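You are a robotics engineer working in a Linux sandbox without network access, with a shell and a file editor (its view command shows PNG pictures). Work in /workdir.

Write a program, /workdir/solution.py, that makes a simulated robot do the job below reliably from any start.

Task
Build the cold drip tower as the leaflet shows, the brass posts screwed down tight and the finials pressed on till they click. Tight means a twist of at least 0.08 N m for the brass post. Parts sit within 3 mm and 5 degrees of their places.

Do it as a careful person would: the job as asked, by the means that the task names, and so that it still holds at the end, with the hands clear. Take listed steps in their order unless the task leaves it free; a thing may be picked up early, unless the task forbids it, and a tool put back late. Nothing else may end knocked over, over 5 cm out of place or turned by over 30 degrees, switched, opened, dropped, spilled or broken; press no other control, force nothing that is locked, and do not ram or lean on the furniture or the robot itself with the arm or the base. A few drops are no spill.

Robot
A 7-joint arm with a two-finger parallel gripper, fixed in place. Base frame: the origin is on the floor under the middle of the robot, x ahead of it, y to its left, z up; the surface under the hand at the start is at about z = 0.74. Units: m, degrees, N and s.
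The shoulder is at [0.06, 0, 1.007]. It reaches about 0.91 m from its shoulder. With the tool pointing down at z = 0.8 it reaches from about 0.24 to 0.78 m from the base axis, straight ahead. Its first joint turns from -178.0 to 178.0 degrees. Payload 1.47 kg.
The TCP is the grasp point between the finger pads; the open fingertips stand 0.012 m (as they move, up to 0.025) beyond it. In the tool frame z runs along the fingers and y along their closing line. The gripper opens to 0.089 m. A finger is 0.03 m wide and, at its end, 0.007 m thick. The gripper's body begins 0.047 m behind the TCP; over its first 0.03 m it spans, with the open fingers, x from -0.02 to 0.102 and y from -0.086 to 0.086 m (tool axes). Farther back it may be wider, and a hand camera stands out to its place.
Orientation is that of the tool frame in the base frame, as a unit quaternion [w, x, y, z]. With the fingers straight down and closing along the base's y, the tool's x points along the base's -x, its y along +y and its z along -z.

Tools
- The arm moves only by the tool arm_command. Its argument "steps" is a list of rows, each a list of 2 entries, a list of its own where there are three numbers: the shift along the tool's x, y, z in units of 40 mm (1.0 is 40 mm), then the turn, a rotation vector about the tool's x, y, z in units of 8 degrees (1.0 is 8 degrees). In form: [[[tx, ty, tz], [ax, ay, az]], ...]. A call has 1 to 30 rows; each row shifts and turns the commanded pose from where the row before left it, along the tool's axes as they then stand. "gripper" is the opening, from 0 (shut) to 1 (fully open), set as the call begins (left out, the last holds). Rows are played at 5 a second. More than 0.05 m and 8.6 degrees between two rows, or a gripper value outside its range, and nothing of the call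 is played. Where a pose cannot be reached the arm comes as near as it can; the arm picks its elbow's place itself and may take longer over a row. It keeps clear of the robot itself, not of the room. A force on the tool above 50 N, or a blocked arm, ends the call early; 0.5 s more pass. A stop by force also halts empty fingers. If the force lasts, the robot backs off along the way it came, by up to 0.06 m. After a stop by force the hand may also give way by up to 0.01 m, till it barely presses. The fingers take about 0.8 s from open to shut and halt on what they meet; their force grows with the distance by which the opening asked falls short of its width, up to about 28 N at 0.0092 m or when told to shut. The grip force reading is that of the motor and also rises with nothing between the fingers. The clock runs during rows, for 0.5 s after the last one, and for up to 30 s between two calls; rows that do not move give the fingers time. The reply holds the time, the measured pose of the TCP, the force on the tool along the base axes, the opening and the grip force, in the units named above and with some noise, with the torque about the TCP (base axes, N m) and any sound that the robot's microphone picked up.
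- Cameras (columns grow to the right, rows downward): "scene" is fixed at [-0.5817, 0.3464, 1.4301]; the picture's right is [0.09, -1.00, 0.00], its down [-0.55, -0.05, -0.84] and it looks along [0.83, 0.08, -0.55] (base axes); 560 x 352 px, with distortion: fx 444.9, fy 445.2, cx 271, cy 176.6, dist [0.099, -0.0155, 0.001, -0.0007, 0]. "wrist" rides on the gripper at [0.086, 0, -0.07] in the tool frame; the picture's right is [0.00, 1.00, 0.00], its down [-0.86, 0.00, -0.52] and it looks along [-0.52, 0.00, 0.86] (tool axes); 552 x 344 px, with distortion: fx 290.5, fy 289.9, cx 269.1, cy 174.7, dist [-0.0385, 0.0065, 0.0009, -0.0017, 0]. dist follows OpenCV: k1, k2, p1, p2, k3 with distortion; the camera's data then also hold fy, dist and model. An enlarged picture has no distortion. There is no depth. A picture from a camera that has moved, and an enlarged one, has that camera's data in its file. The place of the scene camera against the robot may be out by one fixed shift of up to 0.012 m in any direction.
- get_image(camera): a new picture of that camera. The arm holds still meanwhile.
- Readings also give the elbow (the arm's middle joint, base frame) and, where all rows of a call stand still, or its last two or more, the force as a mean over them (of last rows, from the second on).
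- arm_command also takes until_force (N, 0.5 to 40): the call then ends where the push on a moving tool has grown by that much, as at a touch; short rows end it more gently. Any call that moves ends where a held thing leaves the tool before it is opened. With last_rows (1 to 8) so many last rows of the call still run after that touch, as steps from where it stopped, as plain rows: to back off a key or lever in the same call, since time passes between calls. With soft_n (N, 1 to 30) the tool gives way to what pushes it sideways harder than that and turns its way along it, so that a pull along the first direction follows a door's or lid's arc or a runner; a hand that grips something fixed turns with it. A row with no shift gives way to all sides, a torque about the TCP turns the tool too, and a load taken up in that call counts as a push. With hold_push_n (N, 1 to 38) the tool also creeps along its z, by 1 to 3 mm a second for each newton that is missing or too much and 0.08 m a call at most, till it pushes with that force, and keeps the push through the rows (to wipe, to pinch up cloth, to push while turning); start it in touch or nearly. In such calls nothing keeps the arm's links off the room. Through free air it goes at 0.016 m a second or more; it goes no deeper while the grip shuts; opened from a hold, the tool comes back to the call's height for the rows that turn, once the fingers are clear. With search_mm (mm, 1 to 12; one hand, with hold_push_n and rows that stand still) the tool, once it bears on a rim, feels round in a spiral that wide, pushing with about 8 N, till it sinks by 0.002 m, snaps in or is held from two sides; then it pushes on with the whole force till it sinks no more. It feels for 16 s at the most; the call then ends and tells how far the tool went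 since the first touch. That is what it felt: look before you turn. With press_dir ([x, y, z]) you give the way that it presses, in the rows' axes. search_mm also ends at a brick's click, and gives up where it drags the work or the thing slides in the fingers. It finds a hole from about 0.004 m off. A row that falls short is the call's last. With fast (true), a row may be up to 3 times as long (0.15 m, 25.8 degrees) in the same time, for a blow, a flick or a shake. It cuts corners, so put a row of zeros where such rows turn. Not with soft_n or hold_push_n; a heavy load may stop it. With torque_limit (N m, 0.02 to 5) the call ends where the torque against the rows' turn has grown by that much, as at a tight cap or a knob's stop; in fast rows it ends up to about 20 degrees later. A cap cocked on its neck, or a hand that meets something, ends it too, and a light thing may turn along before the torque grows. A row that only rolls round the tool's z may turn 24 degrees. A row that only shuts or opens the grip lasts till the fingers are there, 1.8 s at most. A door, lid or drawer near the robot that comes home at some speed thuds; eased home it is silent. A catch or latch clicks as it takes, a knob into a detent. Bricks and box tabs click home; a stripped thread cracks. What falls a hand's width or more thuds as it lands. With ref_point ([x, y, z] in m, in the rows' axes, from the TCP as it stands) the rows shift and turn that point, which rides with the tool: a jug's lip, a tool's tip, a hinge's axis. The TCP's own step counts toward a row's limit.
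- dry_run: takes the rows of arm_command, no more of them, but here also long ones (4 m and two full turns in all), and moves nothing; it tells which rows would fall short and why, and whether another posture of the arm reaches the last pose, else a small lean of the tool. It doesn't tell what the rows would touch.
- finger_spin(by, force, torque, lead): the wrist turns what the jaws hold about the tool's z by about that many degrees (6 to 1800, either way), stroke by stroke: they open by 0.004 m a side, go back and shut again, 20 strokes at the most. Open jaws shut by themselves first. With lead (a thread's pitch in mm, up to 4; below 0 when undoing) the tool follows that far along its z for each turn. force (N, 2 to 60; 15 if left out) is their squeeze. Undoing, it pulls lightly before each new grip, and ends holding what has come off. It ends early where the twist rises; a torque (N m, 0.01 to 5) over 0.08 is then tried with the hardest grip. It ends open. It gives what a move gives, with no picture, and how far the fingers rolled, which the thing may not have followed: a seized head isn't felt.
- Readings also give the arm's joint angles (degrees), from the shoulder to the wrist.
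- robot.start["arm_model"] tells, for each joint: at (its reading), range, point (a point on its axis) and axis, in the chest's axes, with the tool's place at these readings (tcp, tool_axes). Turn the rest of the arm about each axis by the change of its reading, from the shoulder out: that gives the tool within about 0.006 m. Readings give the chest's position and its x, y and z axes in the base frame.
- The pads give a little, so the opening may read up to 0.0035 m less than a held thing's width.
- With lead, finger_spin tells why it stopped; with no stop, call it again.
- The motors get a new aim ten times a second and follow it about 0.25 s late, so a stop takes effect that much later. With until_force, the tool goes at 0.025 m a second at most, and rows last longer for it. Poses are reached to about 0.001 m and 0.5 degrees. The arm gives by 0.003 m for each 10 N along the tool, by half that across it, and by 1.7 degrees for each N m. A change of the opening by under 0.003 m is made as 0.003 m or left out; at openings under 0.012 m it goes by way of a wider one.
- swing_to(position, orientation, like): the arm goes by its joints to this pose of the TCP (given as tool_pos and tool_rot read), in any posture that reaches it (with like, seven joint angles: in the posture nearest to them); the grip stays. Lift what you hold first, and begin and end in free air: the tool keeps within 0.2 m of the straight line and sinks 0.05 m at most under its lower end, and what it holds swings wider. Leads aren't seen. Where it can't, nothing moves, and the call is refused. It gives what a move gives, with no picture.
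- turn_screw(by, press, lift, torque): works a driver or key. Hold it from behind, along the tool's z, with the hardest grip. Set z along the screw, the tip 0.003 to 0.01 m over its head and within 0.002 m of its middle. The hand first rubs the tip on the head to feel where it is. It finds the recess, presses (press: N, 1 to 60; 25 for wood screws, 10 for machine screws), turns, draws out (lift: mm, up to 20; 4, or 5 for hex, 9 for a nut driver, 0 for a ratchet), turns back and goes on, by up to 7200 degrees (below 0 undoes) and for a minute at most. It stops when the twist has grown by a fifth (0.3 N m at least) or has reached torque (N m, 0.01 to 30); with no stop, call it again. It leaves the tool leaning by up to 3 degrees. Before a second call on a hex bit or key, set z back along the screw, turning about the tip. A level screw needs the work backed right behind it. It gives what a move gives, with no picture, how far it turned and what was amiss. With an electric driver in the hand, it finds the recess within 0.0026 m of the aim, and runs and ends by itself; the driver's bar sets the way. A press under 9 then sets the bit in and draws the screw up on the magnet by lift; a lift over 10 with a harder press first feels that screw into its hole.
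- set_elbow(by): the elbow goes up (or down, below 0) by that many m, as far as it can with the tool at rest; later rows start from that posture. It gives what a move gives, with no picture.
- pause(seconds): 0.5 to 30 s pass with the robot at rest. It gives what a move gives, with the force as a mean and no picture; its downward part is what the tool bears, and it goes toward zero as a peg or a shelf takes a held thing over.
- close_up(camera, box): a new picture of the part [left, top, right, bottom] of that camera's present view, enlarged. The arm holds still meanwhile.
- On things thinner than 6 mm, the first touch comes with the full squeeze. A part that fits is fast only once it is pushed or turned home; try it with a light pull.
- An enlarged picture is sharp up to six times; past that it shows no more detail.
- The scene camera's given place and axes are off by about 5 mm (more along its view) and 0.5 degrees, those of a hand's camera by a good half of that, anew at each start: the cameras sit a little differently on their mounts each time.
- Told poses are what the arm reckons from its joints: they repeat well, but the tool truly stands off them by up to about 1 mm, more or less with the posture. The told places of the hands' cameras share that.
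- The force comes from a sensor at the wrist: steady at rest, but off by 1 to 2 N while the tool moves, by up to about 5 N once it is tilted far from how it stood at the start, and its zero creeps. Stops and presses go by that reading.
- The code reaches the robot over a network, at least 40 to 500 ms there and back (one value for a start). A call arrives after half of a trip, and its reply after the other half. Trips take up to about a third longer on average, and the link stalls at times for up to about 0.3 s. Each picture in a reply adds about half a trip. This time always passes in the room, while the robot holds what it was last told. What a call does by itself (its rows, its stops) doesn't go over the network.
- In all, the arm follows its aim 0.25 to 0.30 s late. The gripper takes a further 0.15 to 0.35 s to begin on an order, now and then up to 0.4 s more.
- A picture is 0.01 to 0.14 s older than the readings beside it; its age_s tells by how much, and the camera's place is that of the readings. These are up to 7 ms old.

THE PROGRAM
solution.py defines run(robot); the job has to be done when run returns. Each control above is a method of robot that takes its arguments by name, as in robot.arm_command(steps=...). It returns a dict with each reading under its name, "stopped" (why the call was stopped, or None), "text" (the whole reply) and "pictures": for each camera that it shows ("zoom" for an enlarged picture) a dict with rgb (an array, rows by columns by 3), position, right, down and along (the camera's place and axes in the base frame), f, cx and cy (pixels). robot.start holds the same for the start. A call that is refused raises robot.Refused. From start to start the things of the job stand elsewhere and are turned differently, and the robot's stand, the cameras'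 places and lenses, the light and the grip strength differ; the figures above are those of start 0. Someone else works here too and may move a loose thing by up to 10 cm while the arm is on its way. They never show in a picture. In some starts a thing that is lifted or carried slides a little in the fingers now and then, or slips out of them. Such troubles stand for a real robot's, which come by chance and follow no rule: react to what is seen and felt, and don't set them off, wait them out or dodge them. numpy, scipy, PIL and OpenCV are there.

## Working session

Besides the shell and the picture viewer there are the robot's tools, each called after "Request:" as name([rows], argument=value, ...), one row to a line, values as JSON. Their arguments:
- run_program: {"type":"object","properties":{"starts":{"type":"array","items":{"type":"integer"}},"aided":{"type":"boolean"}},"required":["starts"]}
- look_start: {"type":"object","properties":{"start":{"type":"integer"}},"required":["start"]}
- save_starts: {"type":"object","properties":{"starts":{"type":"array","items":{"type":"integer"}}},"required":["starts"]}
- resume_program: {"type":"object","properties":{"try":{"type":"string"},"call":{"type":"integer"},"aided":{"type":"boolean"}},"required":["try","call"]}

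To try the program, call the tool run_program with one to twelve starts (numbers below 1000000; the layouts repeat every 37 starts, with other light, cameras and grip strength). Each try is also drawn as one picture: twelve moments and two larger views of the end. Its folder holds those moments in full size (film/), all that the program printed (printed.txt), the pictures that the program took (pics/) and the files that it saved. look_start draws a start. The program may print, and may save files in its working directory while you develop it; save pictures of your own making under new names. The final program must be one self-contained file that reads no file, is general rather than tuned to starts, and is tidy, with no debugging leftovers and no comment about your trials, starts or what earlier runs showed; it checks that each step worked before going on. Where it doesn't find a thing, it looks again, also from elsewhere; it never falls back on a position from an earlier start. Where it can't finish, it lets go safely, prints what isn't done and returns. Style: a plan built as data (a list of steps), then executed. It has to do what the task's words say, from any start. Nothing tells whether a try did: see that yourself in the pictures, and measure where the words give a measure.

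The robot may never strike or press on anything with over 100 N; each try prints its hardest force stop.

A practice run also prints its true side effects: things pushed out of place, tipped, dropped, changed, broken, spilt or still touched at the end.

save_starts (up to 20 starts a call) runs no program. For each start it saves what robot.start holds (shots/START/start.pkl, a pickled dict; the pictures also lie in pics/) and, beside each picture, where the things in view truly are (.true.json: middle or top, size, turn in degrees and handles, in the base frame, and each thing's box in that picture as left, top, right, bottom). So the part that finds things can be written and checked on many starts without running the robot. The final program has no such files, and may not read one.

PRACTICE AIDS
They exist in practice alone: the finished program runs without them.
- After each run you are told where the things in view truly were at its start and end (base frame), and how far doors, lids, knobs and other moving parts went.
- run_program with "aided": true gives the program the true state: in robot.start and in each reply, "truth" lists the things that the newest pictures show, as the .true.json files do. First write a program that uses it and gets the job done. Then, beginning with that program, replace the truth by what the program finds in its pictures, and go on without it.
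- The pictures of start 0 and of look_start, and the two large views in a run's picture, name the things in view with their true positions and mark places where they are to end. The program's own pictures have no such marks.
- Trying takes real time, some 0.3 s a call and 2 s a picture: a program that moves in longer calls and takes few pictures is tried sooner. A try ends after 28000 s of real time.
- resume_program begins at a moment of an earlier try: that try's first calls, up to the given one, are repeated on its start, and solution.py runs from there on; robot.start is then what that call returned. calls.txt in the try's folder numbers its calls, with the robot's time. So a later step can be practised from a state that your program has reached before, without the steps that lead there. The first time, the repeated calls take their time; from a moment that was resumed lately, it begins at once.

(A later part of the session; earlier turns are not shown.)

```bash
cd /workdir && cat src/c_search.py src/d_motion.py
```

```text
# ---------------------------------------------------------------- finding things

# How many there are of each kind, in the order of the search; its colour against the table's; how much that varies.
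Kind = namedtuple("Kind", "count colour spread")
KINDS = {
    "base": Kind(1, (-0.39, 0.02, -0.37), 1.2),
    "leaflet": Kind(1, (-0.19, -0.05, 0.41), 1.0),
    "rack": Kind(1, (-0.31, 0.17, 0.23), 1.0),
    "walnut yoke": Kind(1, (-0.38, 0.02, -0.33), 1.0),
    "maple yoke": Kind(1, (-0.29, 0.15, 0.33), 1.0),
    "spreader": Kind(1, (-0.12, -0.15, 0.48), 0.8),
    "flask": Kind(1, (-0.47, 0.41, -0.57), 1.3),
    "cup": Kind(1, (-0.34, 0.24, -0.14), 1.2),
    "lid": Kind(1, (-0.45, 0.15, -0.58), 1.5),
    "water cylinder": Kind(1, (-0.12, 0.08, -0.36), 1.6),
    "sieve": Kind(1, (-0.15, -0.13, -0.15), 1.3),
    "brew cylinder": Kind(1, (-0.03, -0.06, -0.12), 1.0),
    "black post": Kind(3, (-0.28, 0.11, -1.05), 1.2),
    "brass post": Kind(3, (-0.55, 0.89, -0.22), 1.7),
    "valve": Kind(1, (-0.40, 0.68, -0.11), 1.8),
    "finial": Kind(3, (-0.39, 0.71, -0.19), 1.6),
}
USUAL_TILTS = {"finial": [84, 0], "valve": [0, 60]}
SUPPORTS = {"rack": 0.012, "base": 0.024}
LEVEL = freedom((2, 2, 0), (0, 0, 4))
LYING = freedom((2, 2, 0.7), (3, 3, 5))
SEEN = 0.5


def grid(low, high, step, height=TABLE):
    xs, ys = (spaced(a, b, step * 1.0001) for a, b in zip(low, high))
    return np.stack(np.meshgrid(xs, ys, height, indexing="ij"), -1).reshape(-1, 3)


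def overlap(first, second, depth=0.004):
    apart = norm(first.middle - second.middle)
    if apart > (first.shape.size + second.shape.size) / 2:
        return False
    return apart < 0.012 or min(first.distance(second.skin).min(), second.distance(first.skin).min()) < -depth


def settle(thing, views, known, reach, fewest):
    """Fits a loose thing to the views, a lying one also end for end; returns how well it then agrees."""
    views = [view for view in views if view.shows(thing.skin[::10]).any()]
    lying = abs(thing.pose[2, 2]) < 0.999
    rivals = [Thing(thing.kind, shift(thing.middle) @ turn(Z, yaw) @ shift(-thing.middle) @ thing.pose)
              for yaw in (0, 180)[:1 + lying]]
    for rival in rivals:
        fit([rival], views, (LYING if lying else LEVEL) * np.clip(len(views), 1, 2), known, reaches=np.geomspace(reach, 0.8, 7))
    values = [agreement(rival, views, known, fewest=fewest)[0] for rival in rivals]
    thing.pose = rivals[np.argmax(values)].pose
    return max(values)


class Tabletop:
    """The green top as a set of pictures shows it."""

    def __init__(self, views):
        samples = colour(np.vstack([view.rgb[view.open][::200] for view in views]))
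        self.colour = np.median(samples[samples[:, 0] > np.percentile(samples[:, 0], 80)], axis=0)
        for _ in range(3):
            self.colour = np.median(samples[self.green(samples)], axis=0)
        spots = grid((-0.4, -1), (1.1, 1), 0.01)
        mask = np.uint8(self.bare(spots, views)).reshape(150, 200)
        _, labels, stats, _ = cv2.connectedComponentsWithStats(cv2.morphologyEx(mask, cv2.MORPH_OPEN, np.ones((3, 3))))
        top = labels.ravel() == 1 + stats[1:, cv2.CC_STAT_AREA].argmax()
        self.corners = cv2.boxPoints(cv2.minAreaRect(np.float32(spots[top, :2])))

    def green(self, colours):
        return norm((colours - self.colour) / [0.09, 0.22, 2]) < 1

    def bare(self, spots, views):
        """Whether most of the views that show each spot see the top there."""
        return 0 < sum(view.shows(spots) * (2 * self.green(colour(lookup(view.soft, view.project(spots) / 2))) - 1)
                       for view in views)

    def inset(self, spots):
        """How far the spots lie within the top's edge."""
        inward = unit(np.roll(self.corners, -1, axis=0) - self.corners)
        return np.min([(spots[..., :2] - corner) @ way for corner, way in zip(self.corners, inward)], axis=0)


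class Search:
    """Looks through pictures for one kind of thing, resting on the table, the rack or the base."""

    def __init__(self, kind, views, top, known):
        self.kind, self.shape, self.top, self.known = kind, SHAPES[kind], top, known
        opaque = [thing for thing in known if not thing.shape.period and not thing.kind.endswith("cylinder")]
        self.views = views = [view.without(opaque) for view in views]
        self.slack = np.clip(min(self.shape.size / 25, self.shape.radius / 4), 0.002, 0.013)
        self.fewest = min(1.2, 0.6 * len(views))
        self.share = 0.38 / KINDS[kind].spread
        self.masks = {view: view.open[::2, ::2] * (2 * np.int8(self.coloured(view.soft)) - 1) for view in views}

    def coloured(self, rgb):
        """Which pixels have the kind's colour; glaring ones have lost much of theirs."""
        _, usual, spread = KINDS[self.kind]
        glare = np.interp(rgb.max(-1), (180, 250), (0, 1))
        return norm((colour(rgb) - self.top.colour - usual) / [0.13, 0.25, 0.7]) < spread + 1.3 * glare

    def find(self, centre, radius, tilts, count, least):
        """Up to `count` things within the radius of the centre, the best matches first."""
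        leads = [lead for spots in self.patches(centre, radius) for tilt in tilts for lead in self.leads(spots, tilt)]
        leads.sort(key=lambda lead: -lead[0])
        matches, found = [], []
        while leads and len(matches) < 6 + 6 * count:
            near = 0.6 * self.shape.radius + 0.005
            same = [thing for _, thing in leads if norm(thing.middle - leads[0][1].middle) < near]
            leads = [lead for lead in leads if lead[1] not in same]
            if not any(overlap(same[0], other, 0.008) for other in self.known if other.kind not in SUPPORTS):
                matches += [(settle(thing, self.views, self.known, 1.5 * self.slack / MM, self.fewest), thing)
                            for thing in same[:3]]
        self.matches = sorted(matches, key=lambda match: -match[0])
        for value, thing in self.matches:
            if value > least and len(found) < count and not any(overlap(thing, other) for other in self.known + found):
                found.append(thing)
        return found

    def patches(self, centre, radius):
        """The places to try, in sets so small that a thing looks alike all over each."""
        side = 40 * self.slack
        for middle in grid(centre[:2] - radius, centre[:2] + radius, side):
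            spots = middle + grid([-side / 2] * 2, [side / 2] * 2, 1.5 * self.slack, 0)
            spots = spots[(norm(spots[:, :2] - centre[:2]) < radius) & (self.top.inset(spots) > -0.005)]
            for thing in self.known:
                if thing.kind in SUPPORTS:
                    spots[thing.distance(spots + 0.006 * Z) < 0, 2] = thing.pose[2, 3] + SUPPORTS[thing.kind]
                elif len(spots) and norm(thing.middle - middle) < thing.shape.size + side:
                    spots = spots[thing.distance(spots + 0.006 * Z) > 0.004]
            if len(spots):
                yield spots

    def alike(self, spots, probes, views):
        """Those of the spots at which enough of the probes in sight have the kind's colour."""
        found = np.array([lookup(self.masks[view], view.project(spots[:, None] + probes) / 2) for view in views])
        like, unlike = ((found == value).sum((0, 2)) for value in (1, -1))
        return spots[(like > 0.6 * len(probes) * self.share) & (like > self.share * (like + unlike))]

    def leads(self, spots, tilt):
        """Pairs of rough agreement and thing."""
        views = [view for view in self.views if view.shows(np.vstack([spots, spots + self.shape.height * Z])).any()]
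        rest, yaws = self.shape.resting(tilt), self.shape.yaws(tilt, np.degrees(4 * self.slack / self.shape.size))
        if views and tilt and len(yaws) > 1:
            spots = self.alike(spots, carry(rest, self.shape.height / 2 * Z + 0.004 * np.eye(3)), views)
        for yaw in yaws if views and len(spots) else ():
            pose = turn(Z, yaw) @ rest
            here = self.alike(spots, carry(pose, self.shape.core), views)
            if not len(here):
                continue
            middle = here.mean(0)
            values = agreement(Thing(self.kind, shift(middle) @ pose), views, (), here - middle, self.slack, self.fewest)
            for _ in range(3):
                best = values.argmax()
                if values[best] > 0.2:
                    yield values[best], Thing(self.kind, shift(here[best]) @ pose)
                values[norm(here - here[best]) < 2 * self.shape.radius] = 0


# ---------------------------------------------------------------- the arm and the room round it

class Trouble(Exception):
    """Something did not go as meant; the step may be tried again."""


class Arm:
    """The arm's kinematics, for postures with the elbow up and the joints well within their ranges."""
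    LOWEST = np.array([-170, -55, 0, 24, -110, 12, -180])
    HIGHEST = np.array([170, 100, 0, 158, 110, 155, 180])
    ROLL_LIMIT = 162

    def __init__(self, start):
        model, chest = start["arm_model"], np.array(start["chest axes"]).T
        self.at = np.array(model["at"])
        self.points = np.array(model["point"]) @ chest.T + start["chest position"]
        self.axes = unit(np.array(model["axis"]) @ chest.T)
        self.tcp = chest @ model["tcp"] + start["chest position"]
        self.tool_axes = Rotation.from_matrix(chest @ np.array(model["tool_axes"]).T).as_matrix()
        self.foot = np.r_[self.points[0, :2], TABLE]

    def forward(self, joints):
        """For each set of joint angles: the tool's pose, a point on each joint's axis, and those axes."""
        rotation, offset = np.tile(np.eye(3), (len(joints), 1, 1)), np.zeros((len(joints), 3))
        points, axes = [], []
        for point, axis, change in zip(self.points, self.axes, np.radians(joints - self.at).T[..., None, None]):
            points.append(rotation @ point + offset)
            axes.append(rotation @ axis)
            skew = np.cross(np.eye(3), axis)
            rotation = rotation @ (np.eye(3) + np.sin(change) * skew + (1 - np.cos(change)) * (skew @ skew))
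            offset = points[-1] - rotation @ point
        tools = np.tile(np.eye(4), (len(joints), 1, 1))
        tools[:, :3, :3], tools[:, :3, 3] = rotation @ self.tool_axes, rotation @ self.tcp + offset
        return tools, np.stack(points, 1), np.stack(axes, 1)

    def solve(self, tools):
        """Joint angles for the tool's poses, and whether they reach them (whatever the last joint's range)."""
        place, way, used = tools[:, :3, 3], tools[:, :3, 2], [0, 1, 3, 4, 5]
        wrist = place - 0.2 * way - self.foot
        joints = np.tile([0.0, 15, 0, 100, 0, 65, 0], (len(tools), 1))
        joints[:, 0] = np.degrees(np.arctan2(wrist[:, 1], wrist[:, 0]))
        for _ in range(16):
            now, points, axes = self.forward(joints)
            error = np.hstack([place - now[:, :3, 3], 0.3 * (way - now[:, :3, 2])])
            if np.abs(error).max(initial=0) < 1e-4:
                break
            slope = np.concatenate([np.cross(axes, now[:, None, :3, 3] - points),
                                    0.3 * np.cross(axes, now[:, None, :3, 2])], 2)[:, used]
            step = np.linalg.solve(slope @ slope.transpose(0, 2, 1) + 1e-4 * np.eye(5), slope @ error[..., None])
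            joints[:, used] += np.degrees(step / np.maximum(1, np.abs(step).max(1, keepdims=True) / 0.4))[..., 0]
            joints = joints.clip(self.LOWEST, self.HIGHEST)
        along_x, along_y, _ = np.einsum("nij,ni->jn", now[:, :3, :3], tools[:, :3, 0])
        joints[:, 6] = np.degrees(np.arctan2(along_y, along_x))
        return joints, norm(error) < 0.001

    def forearm(self, joints):
        """Balls (x, y, z, radius) that fill the forearm and the wrist."""
        _, points, axes = self.forward(joints)
        centres = [points[:, 4] - back * axes[:, 4] for back in np.arange(0.05, 0.36, 0.05)]
        centres += [points[:, 5] + side * axes[:, 5] for side in (-0.035, 0.035)]
        return np.dstack([np.stack(centres, 1), np.full((len(joints), len(centres)), 0.065)])


def hand_balls(opening):
    """Balls (x, y, z, radius) that fill the hand, in the tool frame."""
    rim = [(0, -40), (0, -32), (0, -24), (0, -16), (0, -8), (0, 0), (4, 0), (8, 0), (8, -7), (8, -14), (13, -19),
           (13, -27), (14, -36)]
    pads = finger_sections(opening, np.array(rim) * MM, 5).reshape(-1, 3)
    half, tip = opening / 2 / MM, fingertip(opening) / MM
    quarter = [(6, half + 13, tip - 48, 13), (6, half + 22, tip - 60, 13), (0, 38 + 0.72 * half, -68, 19),
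               (10, 8, -59, 14), (10, 25, -59, 14), (10, 42, -59, 14), (0, 25, -85, 33), (0, 15, -120, 42)]
    balls = [(x * a, y * b, z, r) for x, y, z, r in quarter for a in (-1, 1) for b in (-1, 1)]
    balls += [(0, 0, -160, 48), (0, 0, -200, 52), (0, 0, -245, 56), (0, 0, -280, 50), (62, 0, -98, 16)]
    balls += [(x, y, z, r) for x, z, r in ((88, -78, 25), (-47, -82, 21), (-47, -108, 21)) for y in (-7, 7)]
    return np.vstack([np.pad(pads, ((0, 0), (0, 1))), np.unique(balls, axis=0) * MM])


def gaps(arm, tools, balls, obstacles):
    """For each pose of the tool: its joint angles, whether it is reached, and the gaps to the table and obstacles."""
    joints, reached = arm.solve(tools)
    forearm = arm.forearm(joints)
    centres = np.hstack([carry(tools, balls[:, :3]), forearm[..., :3]])
    radii = np.hstack([np.tile(balls[:, 3], (len(tools), 1)), forearm[..., 3]])
    columns = [(centres[..., 2] - radii).min(1) - TABLE]
    for obstacle in [Thing("robot", shift(arm.foot)), *obstacles]:
        distances = norm(centres - obstacle.middle) - obstacle.shape.size / 2 - radii
        near = distances < 0.04
        distances[near] = obstacle.distance(centres[near]) - radii[near]
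        columns.append(distances.min(1))
    return joints, reached, np.column_stack(columns)


def paced(path, stride):
    """Poses along a path, one row apart, closer together at its ends."""
    path = np.array(path)
    rotations = Rotation.from_matrix(path[:, :3, :3])
    turned = np.degrees((rotations[:-1].inv() * rotations[1:]).magnitude())
    marks = np.r_[0, np.cumsum(np.maximum(norm(np.diff(path[:, :3, 3], axis=0)) / stride, turned / 8) + 1e-6)]
    sizes = np.r_[0.5, np.ones(int(marks[-1])), 0.5] if marks[-1] > 0.3 else np.ones(1)
    at = (np.cumsum(sizes) / sizes.sum() * marks[-1]).clip(0, marks[-1])
    poses = np.array([shift([np.interp(mark, marks, path[:, i, 3]) for i in range(3)]) for mark in at])
    poses[:, :3, :3] = Slerp(marks, rotations)(at).as_matrix()
    return list(poses)


def route(arm, start, joints, goal, balls, obstacles, floor):
    """Three legs (up, across, down) that keep clear of the obstacles, with the joints turning evenly; or None."""
    (last,), (reached,) = arm.solve(goal[None])
    if not reached or abs(last[6]) > arm.ROLL_LIMIT + 8:
        return None
    path = arm.forward(np.linspace(joints, last, 3 + int(np.abs(last - joints) @ [9, 9, 3, 9, 4, 4, 2] / 20)))[0]
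    path[0], path[-1] = start, goal
    needed = path[:, 2, 3].copy()
    for _ in range(24):
        _, reached, gap = gaps(arm, path, balls, obstacles)
        short = np.maximum(floor - gap[:, 0], 0.02 * (gap[:, 2:] < 0.02).any(1))
        if short.max() < 0.001:
            clear = reached[1:].all() and gap[1:, 1].min() > 0
            return [[start, path[0]], path, [path[-1], goal]] if clear else None
        needed = np.where(short > 0, path[:, 2, 3] + short, needed)
        arch = np.minimum(np.maximum.accumulate(needed), np.maximum.accumulate(needed[::-1])[::-1])
        path[:, 2, 3] = np.maximum(needed, uniform_filter1d(maximum_filter1d(arch, 3), 3))
    return None


class Hand:
    """The robot's controls and its latest readings."""
    STILL = [[0, 0, 0], [0, 0, 0]]

    def __init__(self, robot):
        self.robot, self.reading = robot, robot.start
        self.arm = Arm(robot.start)
        self.lens = robot.start["pictures"]["wrist"]
        self.camera = inverse(self.tool) @ camera_pose(self.lens)
        self.mount = np.eye(4)

    def call(self, control, **arguments):
        try:
            reply = getattr(self.robot, control)(**arguments)
        except self.robot.Refused as refusal:
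            raise Trouble(f"{control} was refused: {refusal}") from None
        self.reading = {**self.reading, **reply}
        return reply

    @property
    def tool(self):
        pose = shift(self.reading["tool_pos"])
        pose[:3, :3] = Rotation.from_quat(self.reading["tool_rot"], scalar_first=True).as_matrix()
        return pose

    @property
    def opening(self):
        return self.reading["opening"]

    @property
    def joints(self):
        return np.array(self.reading["joint angles"])

    def rows(self, poses):
        return [[((after[:3, 3] - before[:3, 3]) @ before[:3, :3] / 0.04).tolist(),
                 (rotation_vector(before, after) / 8).tolist()] for before, after in zip([self.tool, *poses], poses)]

    def follow(self, legs, stride=0.045, **options):
        """Plays the legs and waits for the arm to settle; stops at the first call that ends early."""
        rows = self.rows([pose for leg in legs for pose in paced(leg, stride)]) + [self.STILL] * 2
        for first in range(0, len(rows), 30):
            reply = self.call("arm_command", steps=rows[first:first + 30], **options)
            if reply["stopped"]:
                break
        return reply

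    def feel(self, goal, force, stride=0.004):
        """Goes straight toward the goal, slowly, till it is there or meets that force."""
        return self.follow([[self.tool, goal]], stride, until_force=force)

    def grip(self, opening):
        self.call("arm_command", steps=[self.STILL] * 4, gripper=float(np.clip(opening / WIDEST, 0, 1)))

    def raise_elbow(self):
        elbow = self.arm.forward(self.arm.solve(self.tool[None])[0])[1][0, 3]
        if norm(elbow - self.reading["elbow"]) > 0.035:
            self.call("set_elbow", by=0.3)

    def picture(self, middle=(0.5, 0.5), share=1.0):
        """An undistorted picture of that share of the wrist camera's view."""
        size = np.array(self.lens["rgb"].shape[1::-1]) - 1
        share = np.clip(share, 1 / 6, 1)
        low = np.clip(np.subtract(middle, share / 2), 0, 1 - share)
        box = [int(edge) for edge in np.r_[low * size, (low + share) * size]]
        return self.call("close_up", camera="wrist", box=box)["pictures"]["zoom"]

    def view(self, things, margin=0.012):
        """A view enlarged on the things."""
        camera = self.tool @ self.camera
        local = (np.vstack([thing.skin for thing in things]) - camera[:3, 3]) @ camera[:3, :3]
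        corners = np.vstack([(local[:, :2] + side) / local[:, 2:].clip(0.02) for side in (-margin, margin)])
        pixels = corners * self.lens["f"] + [self.lens["cx"], self.lens["cy"]]
        shares = (pixels / self.lens["rgb"].shape[1::-1]).clip(0, 1)
        picture = self.picture((shares.min(0) + shares.max(0)) / 2, np.ptp(shares, axis=0).max())
        return View(picture, self.tool, self.opening, self.mount)

    def wide_view(self):
        """All that the camera sees, in double detail."""
        whole, tiles = self.picture(), [self.picture(corner, 0.53) for corner in product((0, 1), (0, 1))]
        return View(stitched(whole, tiles), self.tool, self.opening, self.mount)

    def looking(self, point, azimuth, slant, distance):
        """The tool's pose that puts the camera that far from the point, looking at it."""
        camera = shift(point) @ turn(Z, azimuth) @ turn(Y, slant) @ shift(distance * Z) @ turn(unit(X - Y), 180)
        return camera @ inverse(self.camera)
```

```bash
cd /workdir && cat src/e_holds.py src/f_job.py; cat dev/t2.py dev/hooks.py build.sh dev/e8.py
```

```text
# ---------------------------------------------------------------- choosing how to hold a part

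def across(height, width, bite, out=0, spin=0):
    """A grip: its frame (the fingers close along y), the width there and how far the fingertips pass it."""
    return shift(np.array([out, 0, height]) * MM) @ turn(Z, spin), width * MM, bite * MM


YOKE_GRIPS = [across(7, 26, 4, 47), across(7, 26, 4, 47, 180)]
GRIPS = {
    "brass post": [across(73, 18, 10)],
    "black post": [across(90, 18, 10)],
    "walnut yoke": YOKE_GRIPS,
    "maple yoke": YOKE_GRIPS,
    "flask": [across(67.5, 39.4, 4.5), across(36, 56, 10)],
    "brew cylinder": [across(56, 52, 11)],
    "sieve": [across(39.5, 54, 4)],
    "spreader": [across(13, 48, 4)],
    "finial": [across(18.5, 21.6, 7), (shift(0.0145 * Z) @ turn(X, 90), 0.029, 0.006)],
    "valve": [across(35, 38, 4)],
    "water cylinder": [across(56, 58, 11)],
    "lid": [across(21.5, 20, 6), across(10, 58, 3.5)],
}
SPARE = 0.011
BACK_OFF = 0.07


@dataclass(eq=False)
class Hold:
    """The tool's pose in a part's frame, and the opening there."""
    pose: np.ndarray
    width: float
    cost: float = 0

    @cached_property
    def balls(self):
        return np.vstack([hand_balls(self.width), hand_balls(self.width + SPARE)])


def fingers_at(frame, width, bite, lean=0, aside=0):
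    return frame @ turn(Y, lean) @ turn(X, 180) @ shift([aside, 0, bite - fingertip(width)])


@cache
def holds(kind):
    """All holds in which nothing but the pads touches the part."""
    found = []
    for rank, (frame, width, bite) in enumerate(GRIPS[kind]):
        balls = hand_balls(width)
        for lean, aside in product(range(-180, 180, 15), (0, -0.01, 0.01)):
            pose = fingers_at(frame, width, bite, lean, aside)
            if (SHAPES[kind].distance(carry(pose, balls[:, :3])) - balls[:, 3]).min() > -0.0008:
                found.append(Hold(pose, width, 0.5 * rank + 60 * abs(aside)))
    return found


def twins(thing):
    """The poses that look like the thing's; for a lying thing, the first has its y axis level."""
    pose = thing.pose
    if not thing.shape.period and abs(pose[2, 2]) < 0.999:
        pose = pose @ turn(Z, np.degrees(np.arctan2(pose[2, 1], pose[2, 0])))
    return np.array([pose @ turn(Z, spin) for spin in range(0, 360, thing.shape.period or 10)])


def shortfall(values, enough):
    return ((1 - values / enough).clip(0) ** 2).sum(-1)


def tilt_cost(tools):
    return (angle(tools[:, :3, 2], -Z) / 35) ** 2


Way = namedtuple("Way", "cost hold source grasp target release")


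class Planner:
    """Finds holds that are within reach and clear of all other things, both where a part is and where it goes."""

    def __init__(self, arm, things):
        self.arm, self.things = arm, things
        self.station = cache(self.station)

    def costs(self, tools, hold, thing):
        """The cost of each pose of the tool, with the ways to it and from it; infinite where one is blocked."""
        obstacles = [other for other in self.things if other is not thing]
        backs = [shift(-share * BACK_OFF * Z) for share in (0.3, 0.65, 1)]
        paths = [tools @ back for back in backs] + [shift(rise * Z) @ tools for rise in (0.015, 0.04, 0.08, 0.14)]
        paths += [shift(rise * Z) @ paths[2] for rise in (0.04, 0.09)]
        costs, free = np.full(len(tools), np.inf), np.arange(len(tools))
        for poses in (tools[None], np.array([tools, *paths])):
            count = len(poses)
            joints, reached, gap = gaps(self.arm, poses[:, free].reshape(-1, 4, 4), hold.balls, obstacles)
            joints, gap = joints.reshape(count, len(free), 7), gap.reshape(count, len(free), -1).min(0)
            room = np.minimum(joints - Arm.LOWEST, Arm.HIGHEST - joints).min(0)
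            good = reached.reshape(count, -1).all(0) & (gap.min(1) > 0.0003) & (room[:, 6] > 180 - Arm.ROLL_LIMIT)
            values = (4 * shortfall(gap[:, :1], 0.003) + 3 * shortfall(gap[:, 1:], 0.012)
                      + 2 * shortfall(room[:, [0, 1, 3, 4, 5]], 15) + 0.5 * (joints[0, :, 6] / 160) ** 2)[good]
            free = free[good]
            if not len(free):
                return costs
        costs[free] = values + tilt_cost(tools[free])
        return costs

    def station(self, thing, hold):
        """The cost and the tool's pose of the best way to have the thing in that hold (None: it is in the hand)."""
        if thing is None:
            return 0, None
        tools = twins(thing) @ hold.pose
        tools = tools[tools[:, 2, 2] < 0.3]
        costs = self.costs(tools, hold, thing) if len(tools) else [np.inf]
        best = np.argmin(costs)
        return costs[best], tools[best] if np.isfinite(costs[best]) else None

    def transfer(self, sources, choice, targets):
        """The best way from one of the sources to one of the targets in one of the holds, or None."""
        def least(things, hold):
            return min(0 if thing is None else tilt_cost(twins(thing) @ hold.pose).min() for thing in things)

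        best = Way(np.inf, *[None] * 5)
        bounds = {hold: hold.cost + least(sources, hold) + least(targets, hold) for hold in choice if targets}
        for hold in sorted(bounds, key=bounds.get):
            if bounds[hold] > best.cost:
                break
            target = min(targets, key=lambda thing: self.station(thing, hold)[0])
            cost, release = self.station(target, hold)
            for source in sources if release is not None else ():
                more, grasp = self.station(source, hold)
                if hold.cost + cost + more < best.cost:
                    best = Way(hold.cost + cost + more, hold, source, grasp, target, release)
        return best if best.hold else None

    def way(self, sources, choice, goal, parkings):
        """The way to the goal, or else to a parking place from which the part can be taken on in another hold."""
        targets = [goal]
        for _ in range(3):
            if way := self.transfer(sources, choice, targets):
                return way
            targets = [place for place in parkings if self.transfer([place], holds(goal.kind), targets)]
        raise Trouble(f"there is no room to take the {goal.kind} to its place")

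    def parkings(self, kind, top):
        """Poses in which a part could rest at the roomiest places of the table."""
        spots = grid(top.corners.min(0), top.corners.max(0), 0.02, TABLE + 0.01)
        room = np.min([2 * top.inset(spots), *(thing.distance(spots) - 0.15 * thing.shape.height
                                               for thing in self.things)], axis=0)
        room = room.clip(None, 0.09) - 0.3 * np.abs(norm(spots - self.arm.foot) - 0.47)
        shape, places = SHAPES[kind], []
        for _ in range(2):
            spot = spots[room.argmax()] - 0.01 * Z
            room[norm(spots - spot) < 0.15] = -1
            places += [Thing(kind, shift(spot) @ turn(Z, yaw) @ shape.resting(tilt))
                       for tilt in shape.stable_tilts[kind == "valve":] for yaw in shape.yaws(tilt, 45)]
        return [place for place in places if not any(overlap(place, thing) for thing in self.things)]


# ---------------------------------------------------------------- the plan

# Lengths in mm: the height of the part's foot in the finished tower, how far it slides over or into the part
# that it goes onto, and how far it may still stand proud after the step.
Step = namedtuple("Step", "action kind corner height onto depth proud", defaults=[0])
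PLAN = [
    *(step for corner in range(3) for step in (Step("put", "brass post", corner, 24, "base", 13, 8),
                                               Step("screw", "brass post", corner, 24, "base", 13))),
    Step("put", "flask", None, 24, "base", 6),
    Step("put", "walnut yoke", None, 112, "brass post", 23),
    Step("put", "brew cylinder", None, 110, "walnut yoke", 14),
    Step("put", "sieve", None, 144.5, "brew cylinder", 34),
    Step("put", "spreader", None, 179.5, "sieve", 8),
    *(Step("put", "black post", corner, 124, "brass post", 11) for corner in range(3)),
    Step("put", "maple yoke", None, 229, "black post", 23),
    *(step for corner in range(3) for step in (Step("put", "finial", corner, 241, "black post", 11, 5),
                                               Step("press", "finial", corner, 241, "black post", 11))),
    Step("put", "valve", None, 212, "maple yoke", 29),
    Step("put", "water cylinder", None, 251, "valve", 10),
    Step("put", "lid", None, 314, "water cylinder", 5),
]
ATTEMPTS = 7
TIGHT = 0.12

# Rings of views round the robot: radius, azimuths, slant, distance.
SURVEY = [(0.64, np.linspace(-66, 106, 8), -10, 0.43), (0.25, np.linspace(95, -55, 6), 22, 0.5)]
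# Views of the base that show how the camera sits on its mount: azimuth, slant, distance, shift to the side.
CALIBRATION = [(145, 50, 0.3, 0.05), (-145, 8, 0.28, -0.05), (-120, 31, 0.25, 0.07), (-60, 31, 0.35, -0.12),
               (0, 31, 0.25, -0.05), (60, 31, 0.35, 0.12), (120, 31, 0.25, 0)]


def describe(step):
    return f"{step.action} the {step.kind}" + ("" if step.corner is None else f" at corner {step.corner + 1}")


class Blocked(Trouble):
    """The hand can't get there; nothing has moved."""


class Workplace:
    """What stands where and what the hand holds; moves and looks that keep this up to date."""

    def __init__(self, robot):
        self.hand = Hand(robot)
        self.arm = self.hand.arm
        self.things, self.built = [], {}
        self.top = self.held = self.hold = self.focus = None

    @property
    def base(self):
        for thing in self.things:
            if thing.kind == "base":
                return thing
        raise Trouble("the base isn't found")

    @property
    def tower(self):
        return [self.base, *self.built.values()]

    def loose(self, kind):
        return [thing for thing in self.things if thing.kind == kind and thing not in self.built.values()]

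    def lacking(self, kind):
        return KINDS[kind].count - sum(thing.kind == kind for thing in [*self.things, self.held] if thing)

    def bearing(self, point):
        return np.degrees(np.arctan2(*(point - self.arm.foot)[1::-1]))

    # ---- moving

    def check_grip(self):
        if self.held:
            self.held.pose = self.hand.tool @ inverse(self.hold.pose)
            if self.hand.opening < self.hold.width - 0.007:
                kind, self.focus, self.held = self.held.kind, np.r_[self.held.middle[:2], TABLE], None
                raise Trouble(f"the {kind} slipped out of the fingers")

    def move(self, legs, **options):
        stopped = self.hand.follow(legs, **options)["stopped"]
        self.check_grip()
        if stopped:
            self.focus = np.r_[self.hand.tool[:2, 3], TABLE]
            raise Trouble(f"the arm was stopped: {stopped}")

    def slide(self, goal, stride=0.02):
        """Goes straight to the goal and makes sure that it is there."""
        for _ in range(3):
            self.move([[self.hand.tool, goal]], stride=stride)
            miss = norm(self.hand.tool[:3, 3] - goal[:3, 3])
            if miss < 0.0007:
                return
            log('   slide miss', miss, self.hand.joints)  #DEV
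            if miss > 0.002:
                self.hand.raise_elbow()
        if miss > 0.003:
            raise Trouble("the arm fell short")

    def feel(self, goal, force, stride=0.004):
        """Goes toward the goal till it meets that force; returns how far short of it the tool has stayed."""
        way = unit(goal[:3, 3] - self.hand.tool[:3, 3])
        self.hand.follow([[self.hand.tool, goal]], stride, until_force=force)
        self.check_grip()
        return (goal[:3, 3] - self.hand.tool[:3, 3]) @ way

    def travel(self, goal, opening=0.0):
        """Goes to the goal over all that stands in the way; an empty hand takes that opening at the end."""
        hand, floor = self.hand, 0.16 if any(thing.kind == "leaflet" for thing in self.things) else 0.27
        balls = np.vstack([hand_balls(hand.opening), hand_balls(hand.opening if self.held else opening)])
        if self.held:
            load = carry(inverse(self.hold.pose), self.held.shape.skin)
            balls, floor = np.vstack([balls, np.pad(load, ((0, 0), (0, 1)))]), 0.09
        column = np.array([shift(rise * Z) @ goal for rise in (0, 0.03, 0.06)])
        if gaps(self.arm, column, balls, self.things)[2].min() < 0:
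            raise Blocked("there is no room for the hand")
        legs = route(self.arm, hand.tool, hand.joints, goal, balls, self.things, floor)
        if legs is None:
            raise Blocked("there is no free way for the hand")
        hand.raise_elbow()
        self.move(legs[:2])
        hand.raise_elbow()
        self.move([[hand.tool, goal]], stride=0.03, **({} if self.held else {"gripper": min(1, opening / WIDEST)}))

    # ---- looking

    def views_from(self, choices, take):
        """A view from the first free pose of each choice."""
        views = []
        for poses in choices:
            for pose in poses:
                try:
                    self.travel(pose)
                except Blocked:
                    continue
                views.append(take())
                break
        return views

    def survey(self, offset):
        return self.views_from(
            ([self.hand.looking(self.arm.foot + radius * turn(Z, azimuth)[:3, 0], azimuth, slant, distance + more)
              for more in (0, 0.06, 0.12)]
             for radius, azimuths, slant, distance in SURVEY for azimuth in azimuths + offset), self.hand.wide_view)

    def views_round(self, point):
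        return self.views_from(
            ([self.hand.looking(point, self.bearing(point) + share * azimuth, slant, distance) @ shift(-0.04 * X)
              for share, slant, distance in product((1, 0.5), (22, 0, -22), (0.32, 0.4, 0.48))]
             for azimuth in (-110, 0, 110)), self.hand.wide_view)

    def calibrate(self):
        """Finds the camera's true place on the hand, and with it the base's studs."""
        base, hand = self.base, self.hand
        views = self.views_from(
            ([hand.looking(base.middle, self.bearing(base.middle) + azimuth, slant * share, distance) @ shift(side * Y)
              for share in (1, 0.6)] for azimuth, slant, distance, side in CALIBRATION),
            lambda: hand.view([base], 0.02))
        for reaches in ((8, 6, 4, 3, 2), (2, 1.5, 1, 0.8, 0.6)):
            hand.mount = hand.mount @ fit([base], views, freedom((5, 5, 0), (0, 0, 5)), reaches=reaches,
                                          mount_spread=freedom((4, 4, 4), (0.5, 0.5, 0.5)))
            base.pose = max((base.pose @ turn(Z, yaw) for yaw in range(-60, 60, 3)),
                            key=lambda pose: agreement(Thing("base", pose), views)[0])
        log('calibrated', len(views), agreement(base, views), hand.mount[:3, 3] * 1000, rotation_vector(np.eye(4), hand.mount))  #DEV
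        if len(views) < 3 or agreement(base, views)[0] < 0.7:
            self.things.remove(base)
            hand.mount = np.eye(4)
            raise Trouble("the base isn't seen clearly")

    def search(self, kinds, views, centre, radius):
        """Adds the lacking things that the views show: the clear ones first, those that have fallen or lean last."""
        for (least, unusual), kind in product(((0.7, 0), (0.55, 0), (SEEN, 1), (SEEN, 2), (0.45, 0)), kinds):
            tilts = [USUAL_TILTS.get(kind, [0]), SHAPES[kind].stable_tilts, range(12, 180, 12)][unusual]
            if self.lacking(kind) and not (unusual and (SHAPES[kind].period or kind == "cup")):
                search = Search(kind, views, self.top, self.things)
                self.things += search.find(centre, radius, tilts, self.lacking(kind), least)
                log(' search', kind, least, unusual, self.lacking(kind), [round(float(v), 2) for v, _ in search.matches[:12]])  #DEV

    def begin(self):
        for offset in (0, 12, -6):
            views = self.survey(offset)
            self.top, self.things = Tabletop(views), []
            self.search(["base", "leaflet"], views, self.arm.foot, 0.95)
            try:
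                self.calibrate()
            except Trouble as trouble:
                print(f"Looking again: {trouble}.")
                continue
            for view in views:
                view.pose = view.told @ self.hand.mount
            for leaflet in self.loose("leaflet"):
                fit([leaflet], views, LEVEL)
            self.search(KINDS, views, self.arm.foot, 0.95)
            dump('survey', views, self)  #DEV
            return
        raise Trouble("the base isn't found")
import sys,pickle,time,os,resource
os.environ['OPENBLAS_NUM_THREADS']='1'
sys.path.insert(0,'/workdir')
from mont import mont
for f in sorted(x[:-3] for x in os.listdir('/workdir/src') if x.endswith('.py')): exec(compile(open(f'/workdir/src/{f}.py').read(),f,'exec'))
np.set_printoptions(precision=4, suppress=True, linewidth=200)
NAMES={'amber flask':'flask','steel sieve':'sieve','china spreader':'spreader','drip valve':'valve','walnut lid':'lid','brass finial':'finial','valve holder':'cup','peg board':'rack'}
def mkview(v,M=np.eye(4)):
    T=v['told']
    return View(dict(rgb=cv2.imdecode(v['png'],1),f=v['f'],cx=v['centre'][0],cy=v['centre'][1],position=T[:3,3],right=T[:3,0],down=T[:3,1],along=T[:3,2]),v['tool'],v['opening'],M)
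def load(n,M=np.eye(4)):
    d=pickle.load(open(f'/workdir/runs/012_start{n}/data.pkl','rb'))
    return [mkview(v,M) for v in d['views']],[mkview(v,M) for v in d['cal']],list(d['truth'].values())
def draw(view,things,blockers=None,col=(255,0,255),k=1):
    m=cv2.resize(np.uint8(view.rgb),None,fx=k,fy=k,interpolation=cv2.INTER_CUBIC)
    o=cv2.resize(np.uint8(view.open),None,fx=k,fy=k)==0; m[o]=m[o]//2+np.uint8([0,0,60])
    for t in things:
        P,W=contour(t,view.eye,things if blockers is None else blockers)
        for u in (view.project(P)+.5)*k-.5:
            if np.abs(u).max()<5000: cv2.circle(m,tuple(np.int32(u*16)),8,col,-1,cv2.LINE_AA,4)
    return m
def rss(): return resource.getrusage(resource.RUSAGE_SELF).ru_maxrss//1024
STARTS=[38,2,41,42,45,9,14]
def world(n):
    c=pickle.load(open(f'/workdir/runs/012_start{n}/cal.pkl','rb'))
    V,C,T=load(n,c['M'])
    return V,C,T,[Thing(k,p) for k,p in c['things']]
def crop(view,things,centre,half=0.06,size=300,**k):
    m=draw(view,things,**k); u=view.project(np.array([centre]))[0]; r=int(half/view.pixel_size(np.array(centre)))
    m=cv2.getRectSubPix(m,(2*r,2*r),tuple(map(float,u)))
    return cv2.resize(m,(size,size),interpolation=cv2.INTER_CUBIC)
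def seeing(V,p): return [v for v in V if (0<v.project(np.array([p]))[0]).all() and (v.project(np.array([p]))[0]<v.rgb.shape[1::-1]).all()]
class FakeRobot:
    class Refused(Exception): pass
    def __init__(s,n): s.start=pickle.load(open(f'/workdir/shots/{n}/start.pkl','rb'))
def fakeview(h,tool,opening=0):
    c=tool@h.camera; L=h.lens
    return View(dict(rgb=np.zeros_like(L['rgb']),f=L['f'],cx=L['cx'],cy=L['cy'],position=c[:3,3],right=c[:3,0],down=c[:3,1],along=c[:3,2]),tool,opening,np.eye(4))

def log(*a): print(*a)
def dump(*a,**k): pass
def unpack(d):
    v=View.__new__(View); v.rgb=cv2.imdecode(d['png'],1); v.f,v.centre,v.told,v.pose=d['f'],d['centre'],d['told'],d['pose']; v.fields={}
    v.open=np.unpackbits(d['open'])[:v.rgb.shape[0]*v.rgb.shape[1]].reshape(v.rgb.shape[:2])>0
    return v
def dumped(path):
    d=pickle.load(open(path if path.startswith('/') else '/workdir/runs/'+path,'rb'))
    return [unpack(v) for v in d['views']],[Thing(k,p) for k,p in d['things']],d
def offline(path,n=0):
    V,K,d=dumped(path); r=FakeRobot(n); r.start={**r.start,**d['start']}; w=globals().get('Job',Workplace)(r); w.top=Tabletop(V); w.things=K; w.hand.mount=d['mount']
    return w,V,d


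import pickle, time, resource
np.set_printoptions(precision=4, suppress=True, linewidth=200)
_T0 = time.time()
_LOG = open('log.txt', 'w')
def log(*a): print(*a, file=_LOG, flush=True)
def packview(v): return dict(png=cv2.imencode('.png', v.rgb)[1], f=v.f, centre=v.centre, told=v.told, pose=v.pose, open=np.packbits(v.open))
def dump(name, views, job, **more):
    pickle.dump(dict(views=[packview(v) for v in views], things=[(t.kind, t.pose) for t in job.things], mount=job.hand.mount,
                     corners=job.top.corners, colour=job.top.colour, start={k: v for k, v in job.hand.robot.start.items() if k != 'pictures'}, **more), open(f'{name}.pkl', 'wb'))
#!/bin/bash
# usage: build.sh [dev files...]   (no args: final)
cd /workdir
if [ $# -eq 0 ]; then cat src/*.py | grep -v '#DEV' > solution.py; else cat src/*.py dev/hooks.py "$@" > solution.py; fi
python3 -m py_compile solution.py && wc -l solution.py


def run(robot):
    w = Workplace(robot)
    w.begin()
    log('lacking', {k: w.lacking(k) for k in KINDS if w.lacking(k)}, 'real', round(time.time() - _T0), 'cpu', round(time.process_time()), 'rss', resource.getrusage(resource.RUSAGE_SELF).ru_maxrss // 1024)
```

View /workdir/start0/pics/000_scene.png

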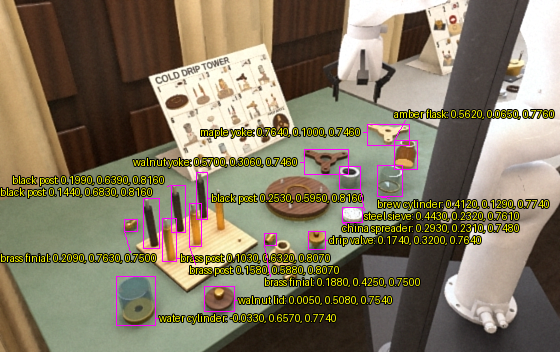

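```bash
cd /workdir && ls; ls runs | tr '\n' ' '; ls /tmp/*.png | tr '\n' ' '; cat dev/e3.py dev/e4.py dev/e5.py | head -120
```

```text
__pycache__
build.sh
dev
mont.py
pics
runs
shots
solution.py
src
start0
002_start0 003_start0 004_start0 005_start0 006_start0 007_start0 008_start0 009_start0 010_start0 011_start1 011_start5 011_start8 012_start13 012_start14 012_start2 012_start3 012_start38 012_start41 012_start42 012_start45 012_start7 012_start9 013_start0 013_start1 013_start10 013_start11 013_start3 013_start5 013_start6 013_start7 013_start8 /tmp/a.png /tmp/b.png /tmp/m.png def run(robot):
    a=A(robot); a.kin=Kin(robot.start)
    B=np.array([0.3537,0.3679,0.764]); b=51
    try:
        for i,(az,sl,d,off) in enumerate([(120,31.1,0.25,(0,0)),(60,31.1,0.35,(0.12,0)),(0,31.1,0.22,(-0.05,0)),(-60,31.1,0.35,(-0.12,0.0)),(-120,31.1,0.25,(0.07,0)),(-150,5,0.22,(-0.05,0)),(150,55,0.25,(0.05,0))]):
            p,R=a.view(B,b+az,sl,d); p=p+R[:,1]*off[0]; travel(a,p,R); a.take(robot.pause(seconds=0.5)); a.zoom(f'cal{i}',B,0.09)
        for w in (0.089,0.05,0.02,0.0):
            travel(a,[0.26,0.48,0.78],down(0),h=0.9) if w==0.089 else a.go([0.26,0.48,0.78],v=False)
            a.grip(w,5); lower(a,0.035,3); show('p',a.take(robot.pause(seconds=1)))
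        a.go(a.p+[0,0,0.05],v=False); a.grip(0.04,4)
        P=np.array([0.158,0.588,0.84])
        travel(a,P+[0,0,0.06],down(-39-90+360)); fine(a,P); a.zoom('pre',P-[0,0,0.03],0.06); a.grip(0,5); a.zoom('grip',P-[0,0,0.03],0.06)
        a.go(P+[0,0,0.02],step=0.005); a.go(P+[0,0,0.13]); a.pic('held');a.zoom('heldz',a.p-[0,0,0.035],0.05); truth(a,'brass post')
        an=np.radians(44.5+120); St=B+0.062*np.array([np.cos(an),np.sin(an),0])
        travel(a,St+[0,0,0.088+0.04],down(150)); fine(a,St+[0,0,0.088+0.02]); a.zoom('over',St+[0,0,0.015],0.025); print(St)
        lower(a,0.025,5); show('p',a.take(robot.pause(seconds=1))); a.zoom('on',St+[0,0,0.015],0.025); truth(a,'brass post')
        r=cmd(a,'search',steps=[Z]*5,hold_push_n=8,search_mm=3); print(r['text']); a.zoom('on2',St+[0,0,0.015],0.025); truth(a,'brass post')
        for i in range(3):
            r=a.take(robot.finger_spin(by=1800,lead=1.25,torque=0.12,force=20)); show('spin',r); a.zoom(f'spin{i}',St+[0,0,0.015],0.025); truth(a,'brass post')
            if i==0: print(r['text'])
    finally:
        a.save()
def show(tag,r):
    ex={k:v for k,v in r.items() if k not in ('stopped','text','truth','pictures','tool_rot','chest position','chest axes','elbow',"joints allow a turn about the tool's z of",'t','joint angles','ft_torque','finger_force') and not k.startswith('stopped in')}
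    print(tag,(r['stopped'] or '')[:70],*[f'{k}={v}' for k,v in ex.items()])
def tip(w): return 0.0126+np.sqrt(0.055**2-(0.035465-(0.0887-w)/2)**2)-0.042039
def truth(a,name):
    r=a.r.get_image(camera='scene'); print('  truth',[(t['centre'],t['yaw'],t['tilt']) for t in r['truth'] if name in t['name']])
def grip(a,w,n=4): return a.take(a.r.arm_command(steps=[Z]*n,gripper=float(np.clip(w/0.089,0,1))))
def run(robot):
    a=A(robot); a.kin=Kin(robot.start)
    B=np.array([0.3539,0.3681,0.]); ST=[B+0.062*np.array([np.cos(t),np.sin(t),0]) for t in np.radians([45,165,285])]
    up=lambda z:np.array([0,0,z])
    def pp(name,xy,z0,zg,w,az,dst,z1,az1,h,depth,push=0,spin=False,off=0):
        R=down(az); R1=down(az1); dz=zg+tip(w)
        P=np.array([*xy,z0+dz])-R[:,0]*off; Q=dst+up(z1+dz)-R1[:,0]*off
        grip(a,min(w+0.022,0.089)); travel(a,P+up(0.05),R,h=h); fine(a,P); r=grip(a,0,5); a.go(P+up(0.03),step=0.01,v=False); a.go([P[0],P[1],h],v=False); print(name,'held',a.st['opening'],a.st['force']); a.pic(name+'_held')
        travel(a,Q+up(depth+0.01),R1,h=h); fine(a,Q+up(depth+0.003)); a.pic(name+'_over')
        lower(a,depth+0.006,5); print('   left mm',np.round((a.p-Q)*1000,1))
        if push: cmd(a,'push',steps=[Z]*8,hold_push_n=push); print('   left mm',np.round((a.p-Q)*1000,1))
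        if spin: show('spin',a.take(robot.finger_spin(by=1800,lead=1.25,torque=0.12,force=20)))
        grip(a,min(w+0.012,0.089)); a.go(a.p+up(0.06),a.R,v=False); a.pic(name+'_done'); truth(a,name.split('_')[0])
    try:
        truth(a,'brass post')
        a.go(a.p+up(0.08),v=False)
        pp('brass post_2',(0.103,0.632),0.752,0.063,0.018,-129+10,ST[0],0.764,100,0.98,0.013,spin=True)
        pp('brass post_3',(0.2125,0.544),0.752,0.063,0.018,141,ST[2],0.764,100,0.98,0.013,spin=True)
        pp('flask',(0.562,0.065),0.74,0.063,0.039,100,B,0.764,105,0.99,0.007)
        c=np.array([0.57,0.306])-0.0155*np.array([np.cos(np.radians(59)),np.sin(np.radians(59))])
        pp('walnut yoke',c,0.74,0.002,0.026,119,B,0.852,105,0.95,0.023,off=0.048)
        pp('brew',(0.412,0.129),0.74,0.045,0.054,100,B,0.852,105,1.0,0.014)
        pp('sieve',(0.443,0.232),0.74,0.034,0.054,100,B,0.888,105,1.02,0.034)
        pp('spreader',(0.293,0.231),0.74,0.0075,0.048,100,B,0.926,105,1.02,0.008)
        for i,xy in enumerate([(0.144,0.683),(0.199,0.639),(0.253,0.595)]):
            pp(f'black post_{i}',xy,0.752,0.08,0.018,141,ST[i],0.864,100,1.08,0.012,push=15)
        c=np.array([0.764,0.1])-0.0155*np.array([np.cos(np.radians(54)),np.sin(np.radians(54))])
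        pp('maple yoke',c,0.74,0.002,0.026,-6,B,0.969,-15,1.04,0.023,off=0.048)
    finally:
        a.save()
def show(tag,r):
    ex={k:v for k,v in r.items() if k not in ('stopped','text','truth','pictures','tool_rot','chest position','chest axes','elbow',"joints allow a turn about the tool's z of",'t','joint angles','ft_torque','finger_force') and not k.startswith('stopped in')}
    print(tag,(r['stopped'] or '')[:70],*[f'{k}={v}' for k,v in ex.items()])
def tip(w): return 0.0126+np.sqrt(0.055**2-(0.035465-(0.0887-w)/2)**2)-0.042039
def truth(a,name):
    r=a.r.get_image(camera='scene'); print('  truth',[(t['centre'],t['yaw'],t['tilt']) for t in r['truth'] if name in t['name']])
def grip(a,w,n=4): return a.take(a.r.arm_command(steps=[Z]*n,gripper=float(np.clip(w/0.089,0,1))))
def run(robot):
    a=A(robot); a.kin=Kin(robot.start)
    B=np.array([0.3539,0.3681,0.]); ST=[B+0.062*np.array([np.cos(t),np.sin(t),0]) for t in np.radians([45,165,285])]
    up=lambda z:np.array([0,0,z])
    def pp(name,xy,z0,zg,w,az,dst,z1,az1,h,depth,push=0,spin=False,off=0):
        R=down(az); R1=down(az1); dz=zg+tip(w)
        P=np.array([*xy,z0+dz])-R[:,0]*off; Q=dst+up(z1+dz)-R1[:,0]*off
        grip(a,min(w+0.022,0.089)); travel(a,P+up(0.05),R,h=h); fine(a,P); r=grip(a,0,5); a.go(P+up(0.03),step=0.01,v=False); a.go([P[0],P[1],h],v=False); print(name,'held',a.st['opening'],a.st['force']); a.pic(name+'_held')
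        travel(a,Q+up(depth+0.01),R1,h=h); fine(a,Q+up(depth+0.003)); a.pic(name+'_over')
        lower(a,depth+0.006,5); print('   left mm',np.round((a.p-Q)*1000,1))
        if push: cmd(a,'push',steps=[Z]*8,hold_push_n=push); print('   left mm',np.round((a.p-Q)*1000,1))
        if spin: show('spin',a.take(robot.finger_spin(by=1800,lead=1.25,torque=0.12,force=20)))
        grip(a,min(w+0.012,0.089)); a.go(a.p+up(0.06),a.R,v=False); a.pic(name+'_done'); truth(a,name.split('_')[0])
    try:
        a.go(a.p+up(0.05),v=False)
        show('elbow',a.take(robot.set_elbow(by=0.2))); print(a.st['joint angles'])
        h=np.radians(-29); ax=np.array([np.cos(h)*np.sin(np.radians(85)),np.sin(h)*np.sin(np.radians(85)),np.cos(np.radians(85))])
        foot=np.array([0.188,0.425,0.7505])-ax*0.0145
        R=down(151); P=foot+ax*0.0215; P[2]=0.742+tip(0.02)
        grip(a,0.036); travel(a,P+up(0.04),R,h=1.1); fine(a,P); a.zoom('f_pre_over',foot+ax*0.0145,0.025); grip(a,0,5); a.zoom('f_grip_over',foot+ax*0.0145,0.025); a.go(P+up(0.03),step=0.01,v=False); print(a.st['opening']); truth(a,'finial')
        fl=R.T@(foot-P); al=R.T@ax; print(fl,al)
        a.zoom('f_lift_over',a.p+a.R@(fl+al*0.0145),0.025)
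        R0=Rot.align_vectors([[0,0,1]],[al])[0].as_matrix(); best=[]
        for az in range(0,360,15):
            R1=Rz(az)@R0; Q=ST[1]+up(0.981)-R1@fl; q,ok=a.kin.ik([Q+up(0.02)],[R1])
            if ok[0]: print(az,np.round(R1[:,2],2),np.round(np.degrees(q[0]))); best.append((R1[:,2]@(ST[1]-B)/0.062,az))
        az=min(best)[1]; print('az',az); R1=Rz(az)@R0; Q=ST[1]+up(0.981)-R1@fl
        a.go([0.15,0.45,1.15],v=False)
        travel(a,Q+up(0.04),R1,h=1.15); fine(a,Q+up(0.016),R1); a.zoom('f_over',ST[1]+up(0.995),0.03); truth(a,'finial')
        lower(a,0.018,4); print('   left mm',np.round((a.p-Q)*1000,1)); a.zoom('f_on_over',ST[1]+up(0.995),0.03); truth(a,'finial')
        grip(a,0.036); truth(a,'finial'); a.go(a.p-a.R[:,2]*0.04+up(0.03),v=False); grip(a,0)
        T=ST[1]+up(1.010+tip(0)); travel(a,T+up(0.02),down(100),h=1.15); fine(a,T+up(0.012)); a.zoom('f_press_over',ST[1]+up(0.995),0.03)
        lower(a,0.015,3); print('   left mm',np.round((a.p-T)*1000,1))
        for f in (10,20,30,38):
            r=cmd(a,'push',steps=[Z]*8,hold_push_n=f); print('   left mm',np.round((a.p-T)*1000,1)); truth(a,'finial')
        a.go(a.p+up(0.05),v=False); a.zoom('f_done',ST[1]+up(0.995),0.03); a.go([0.2,0.38,1.1],v=False)
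        pp('valve',(0.174,0.32),0.74,0.030,0.038,150,B,0.952,105,1.09,0.03,push=10)
        pp('water',(-0.033,0.657),0.74,0.045,0.058,150,B,0.991,105,1.1,0.012,push=10)
        pp('lid',(0.005,0.508),0.74,0.015,0.020,150,B,1.054,105,1.14,0.007,push=5)
    finally:
        a.save()
```

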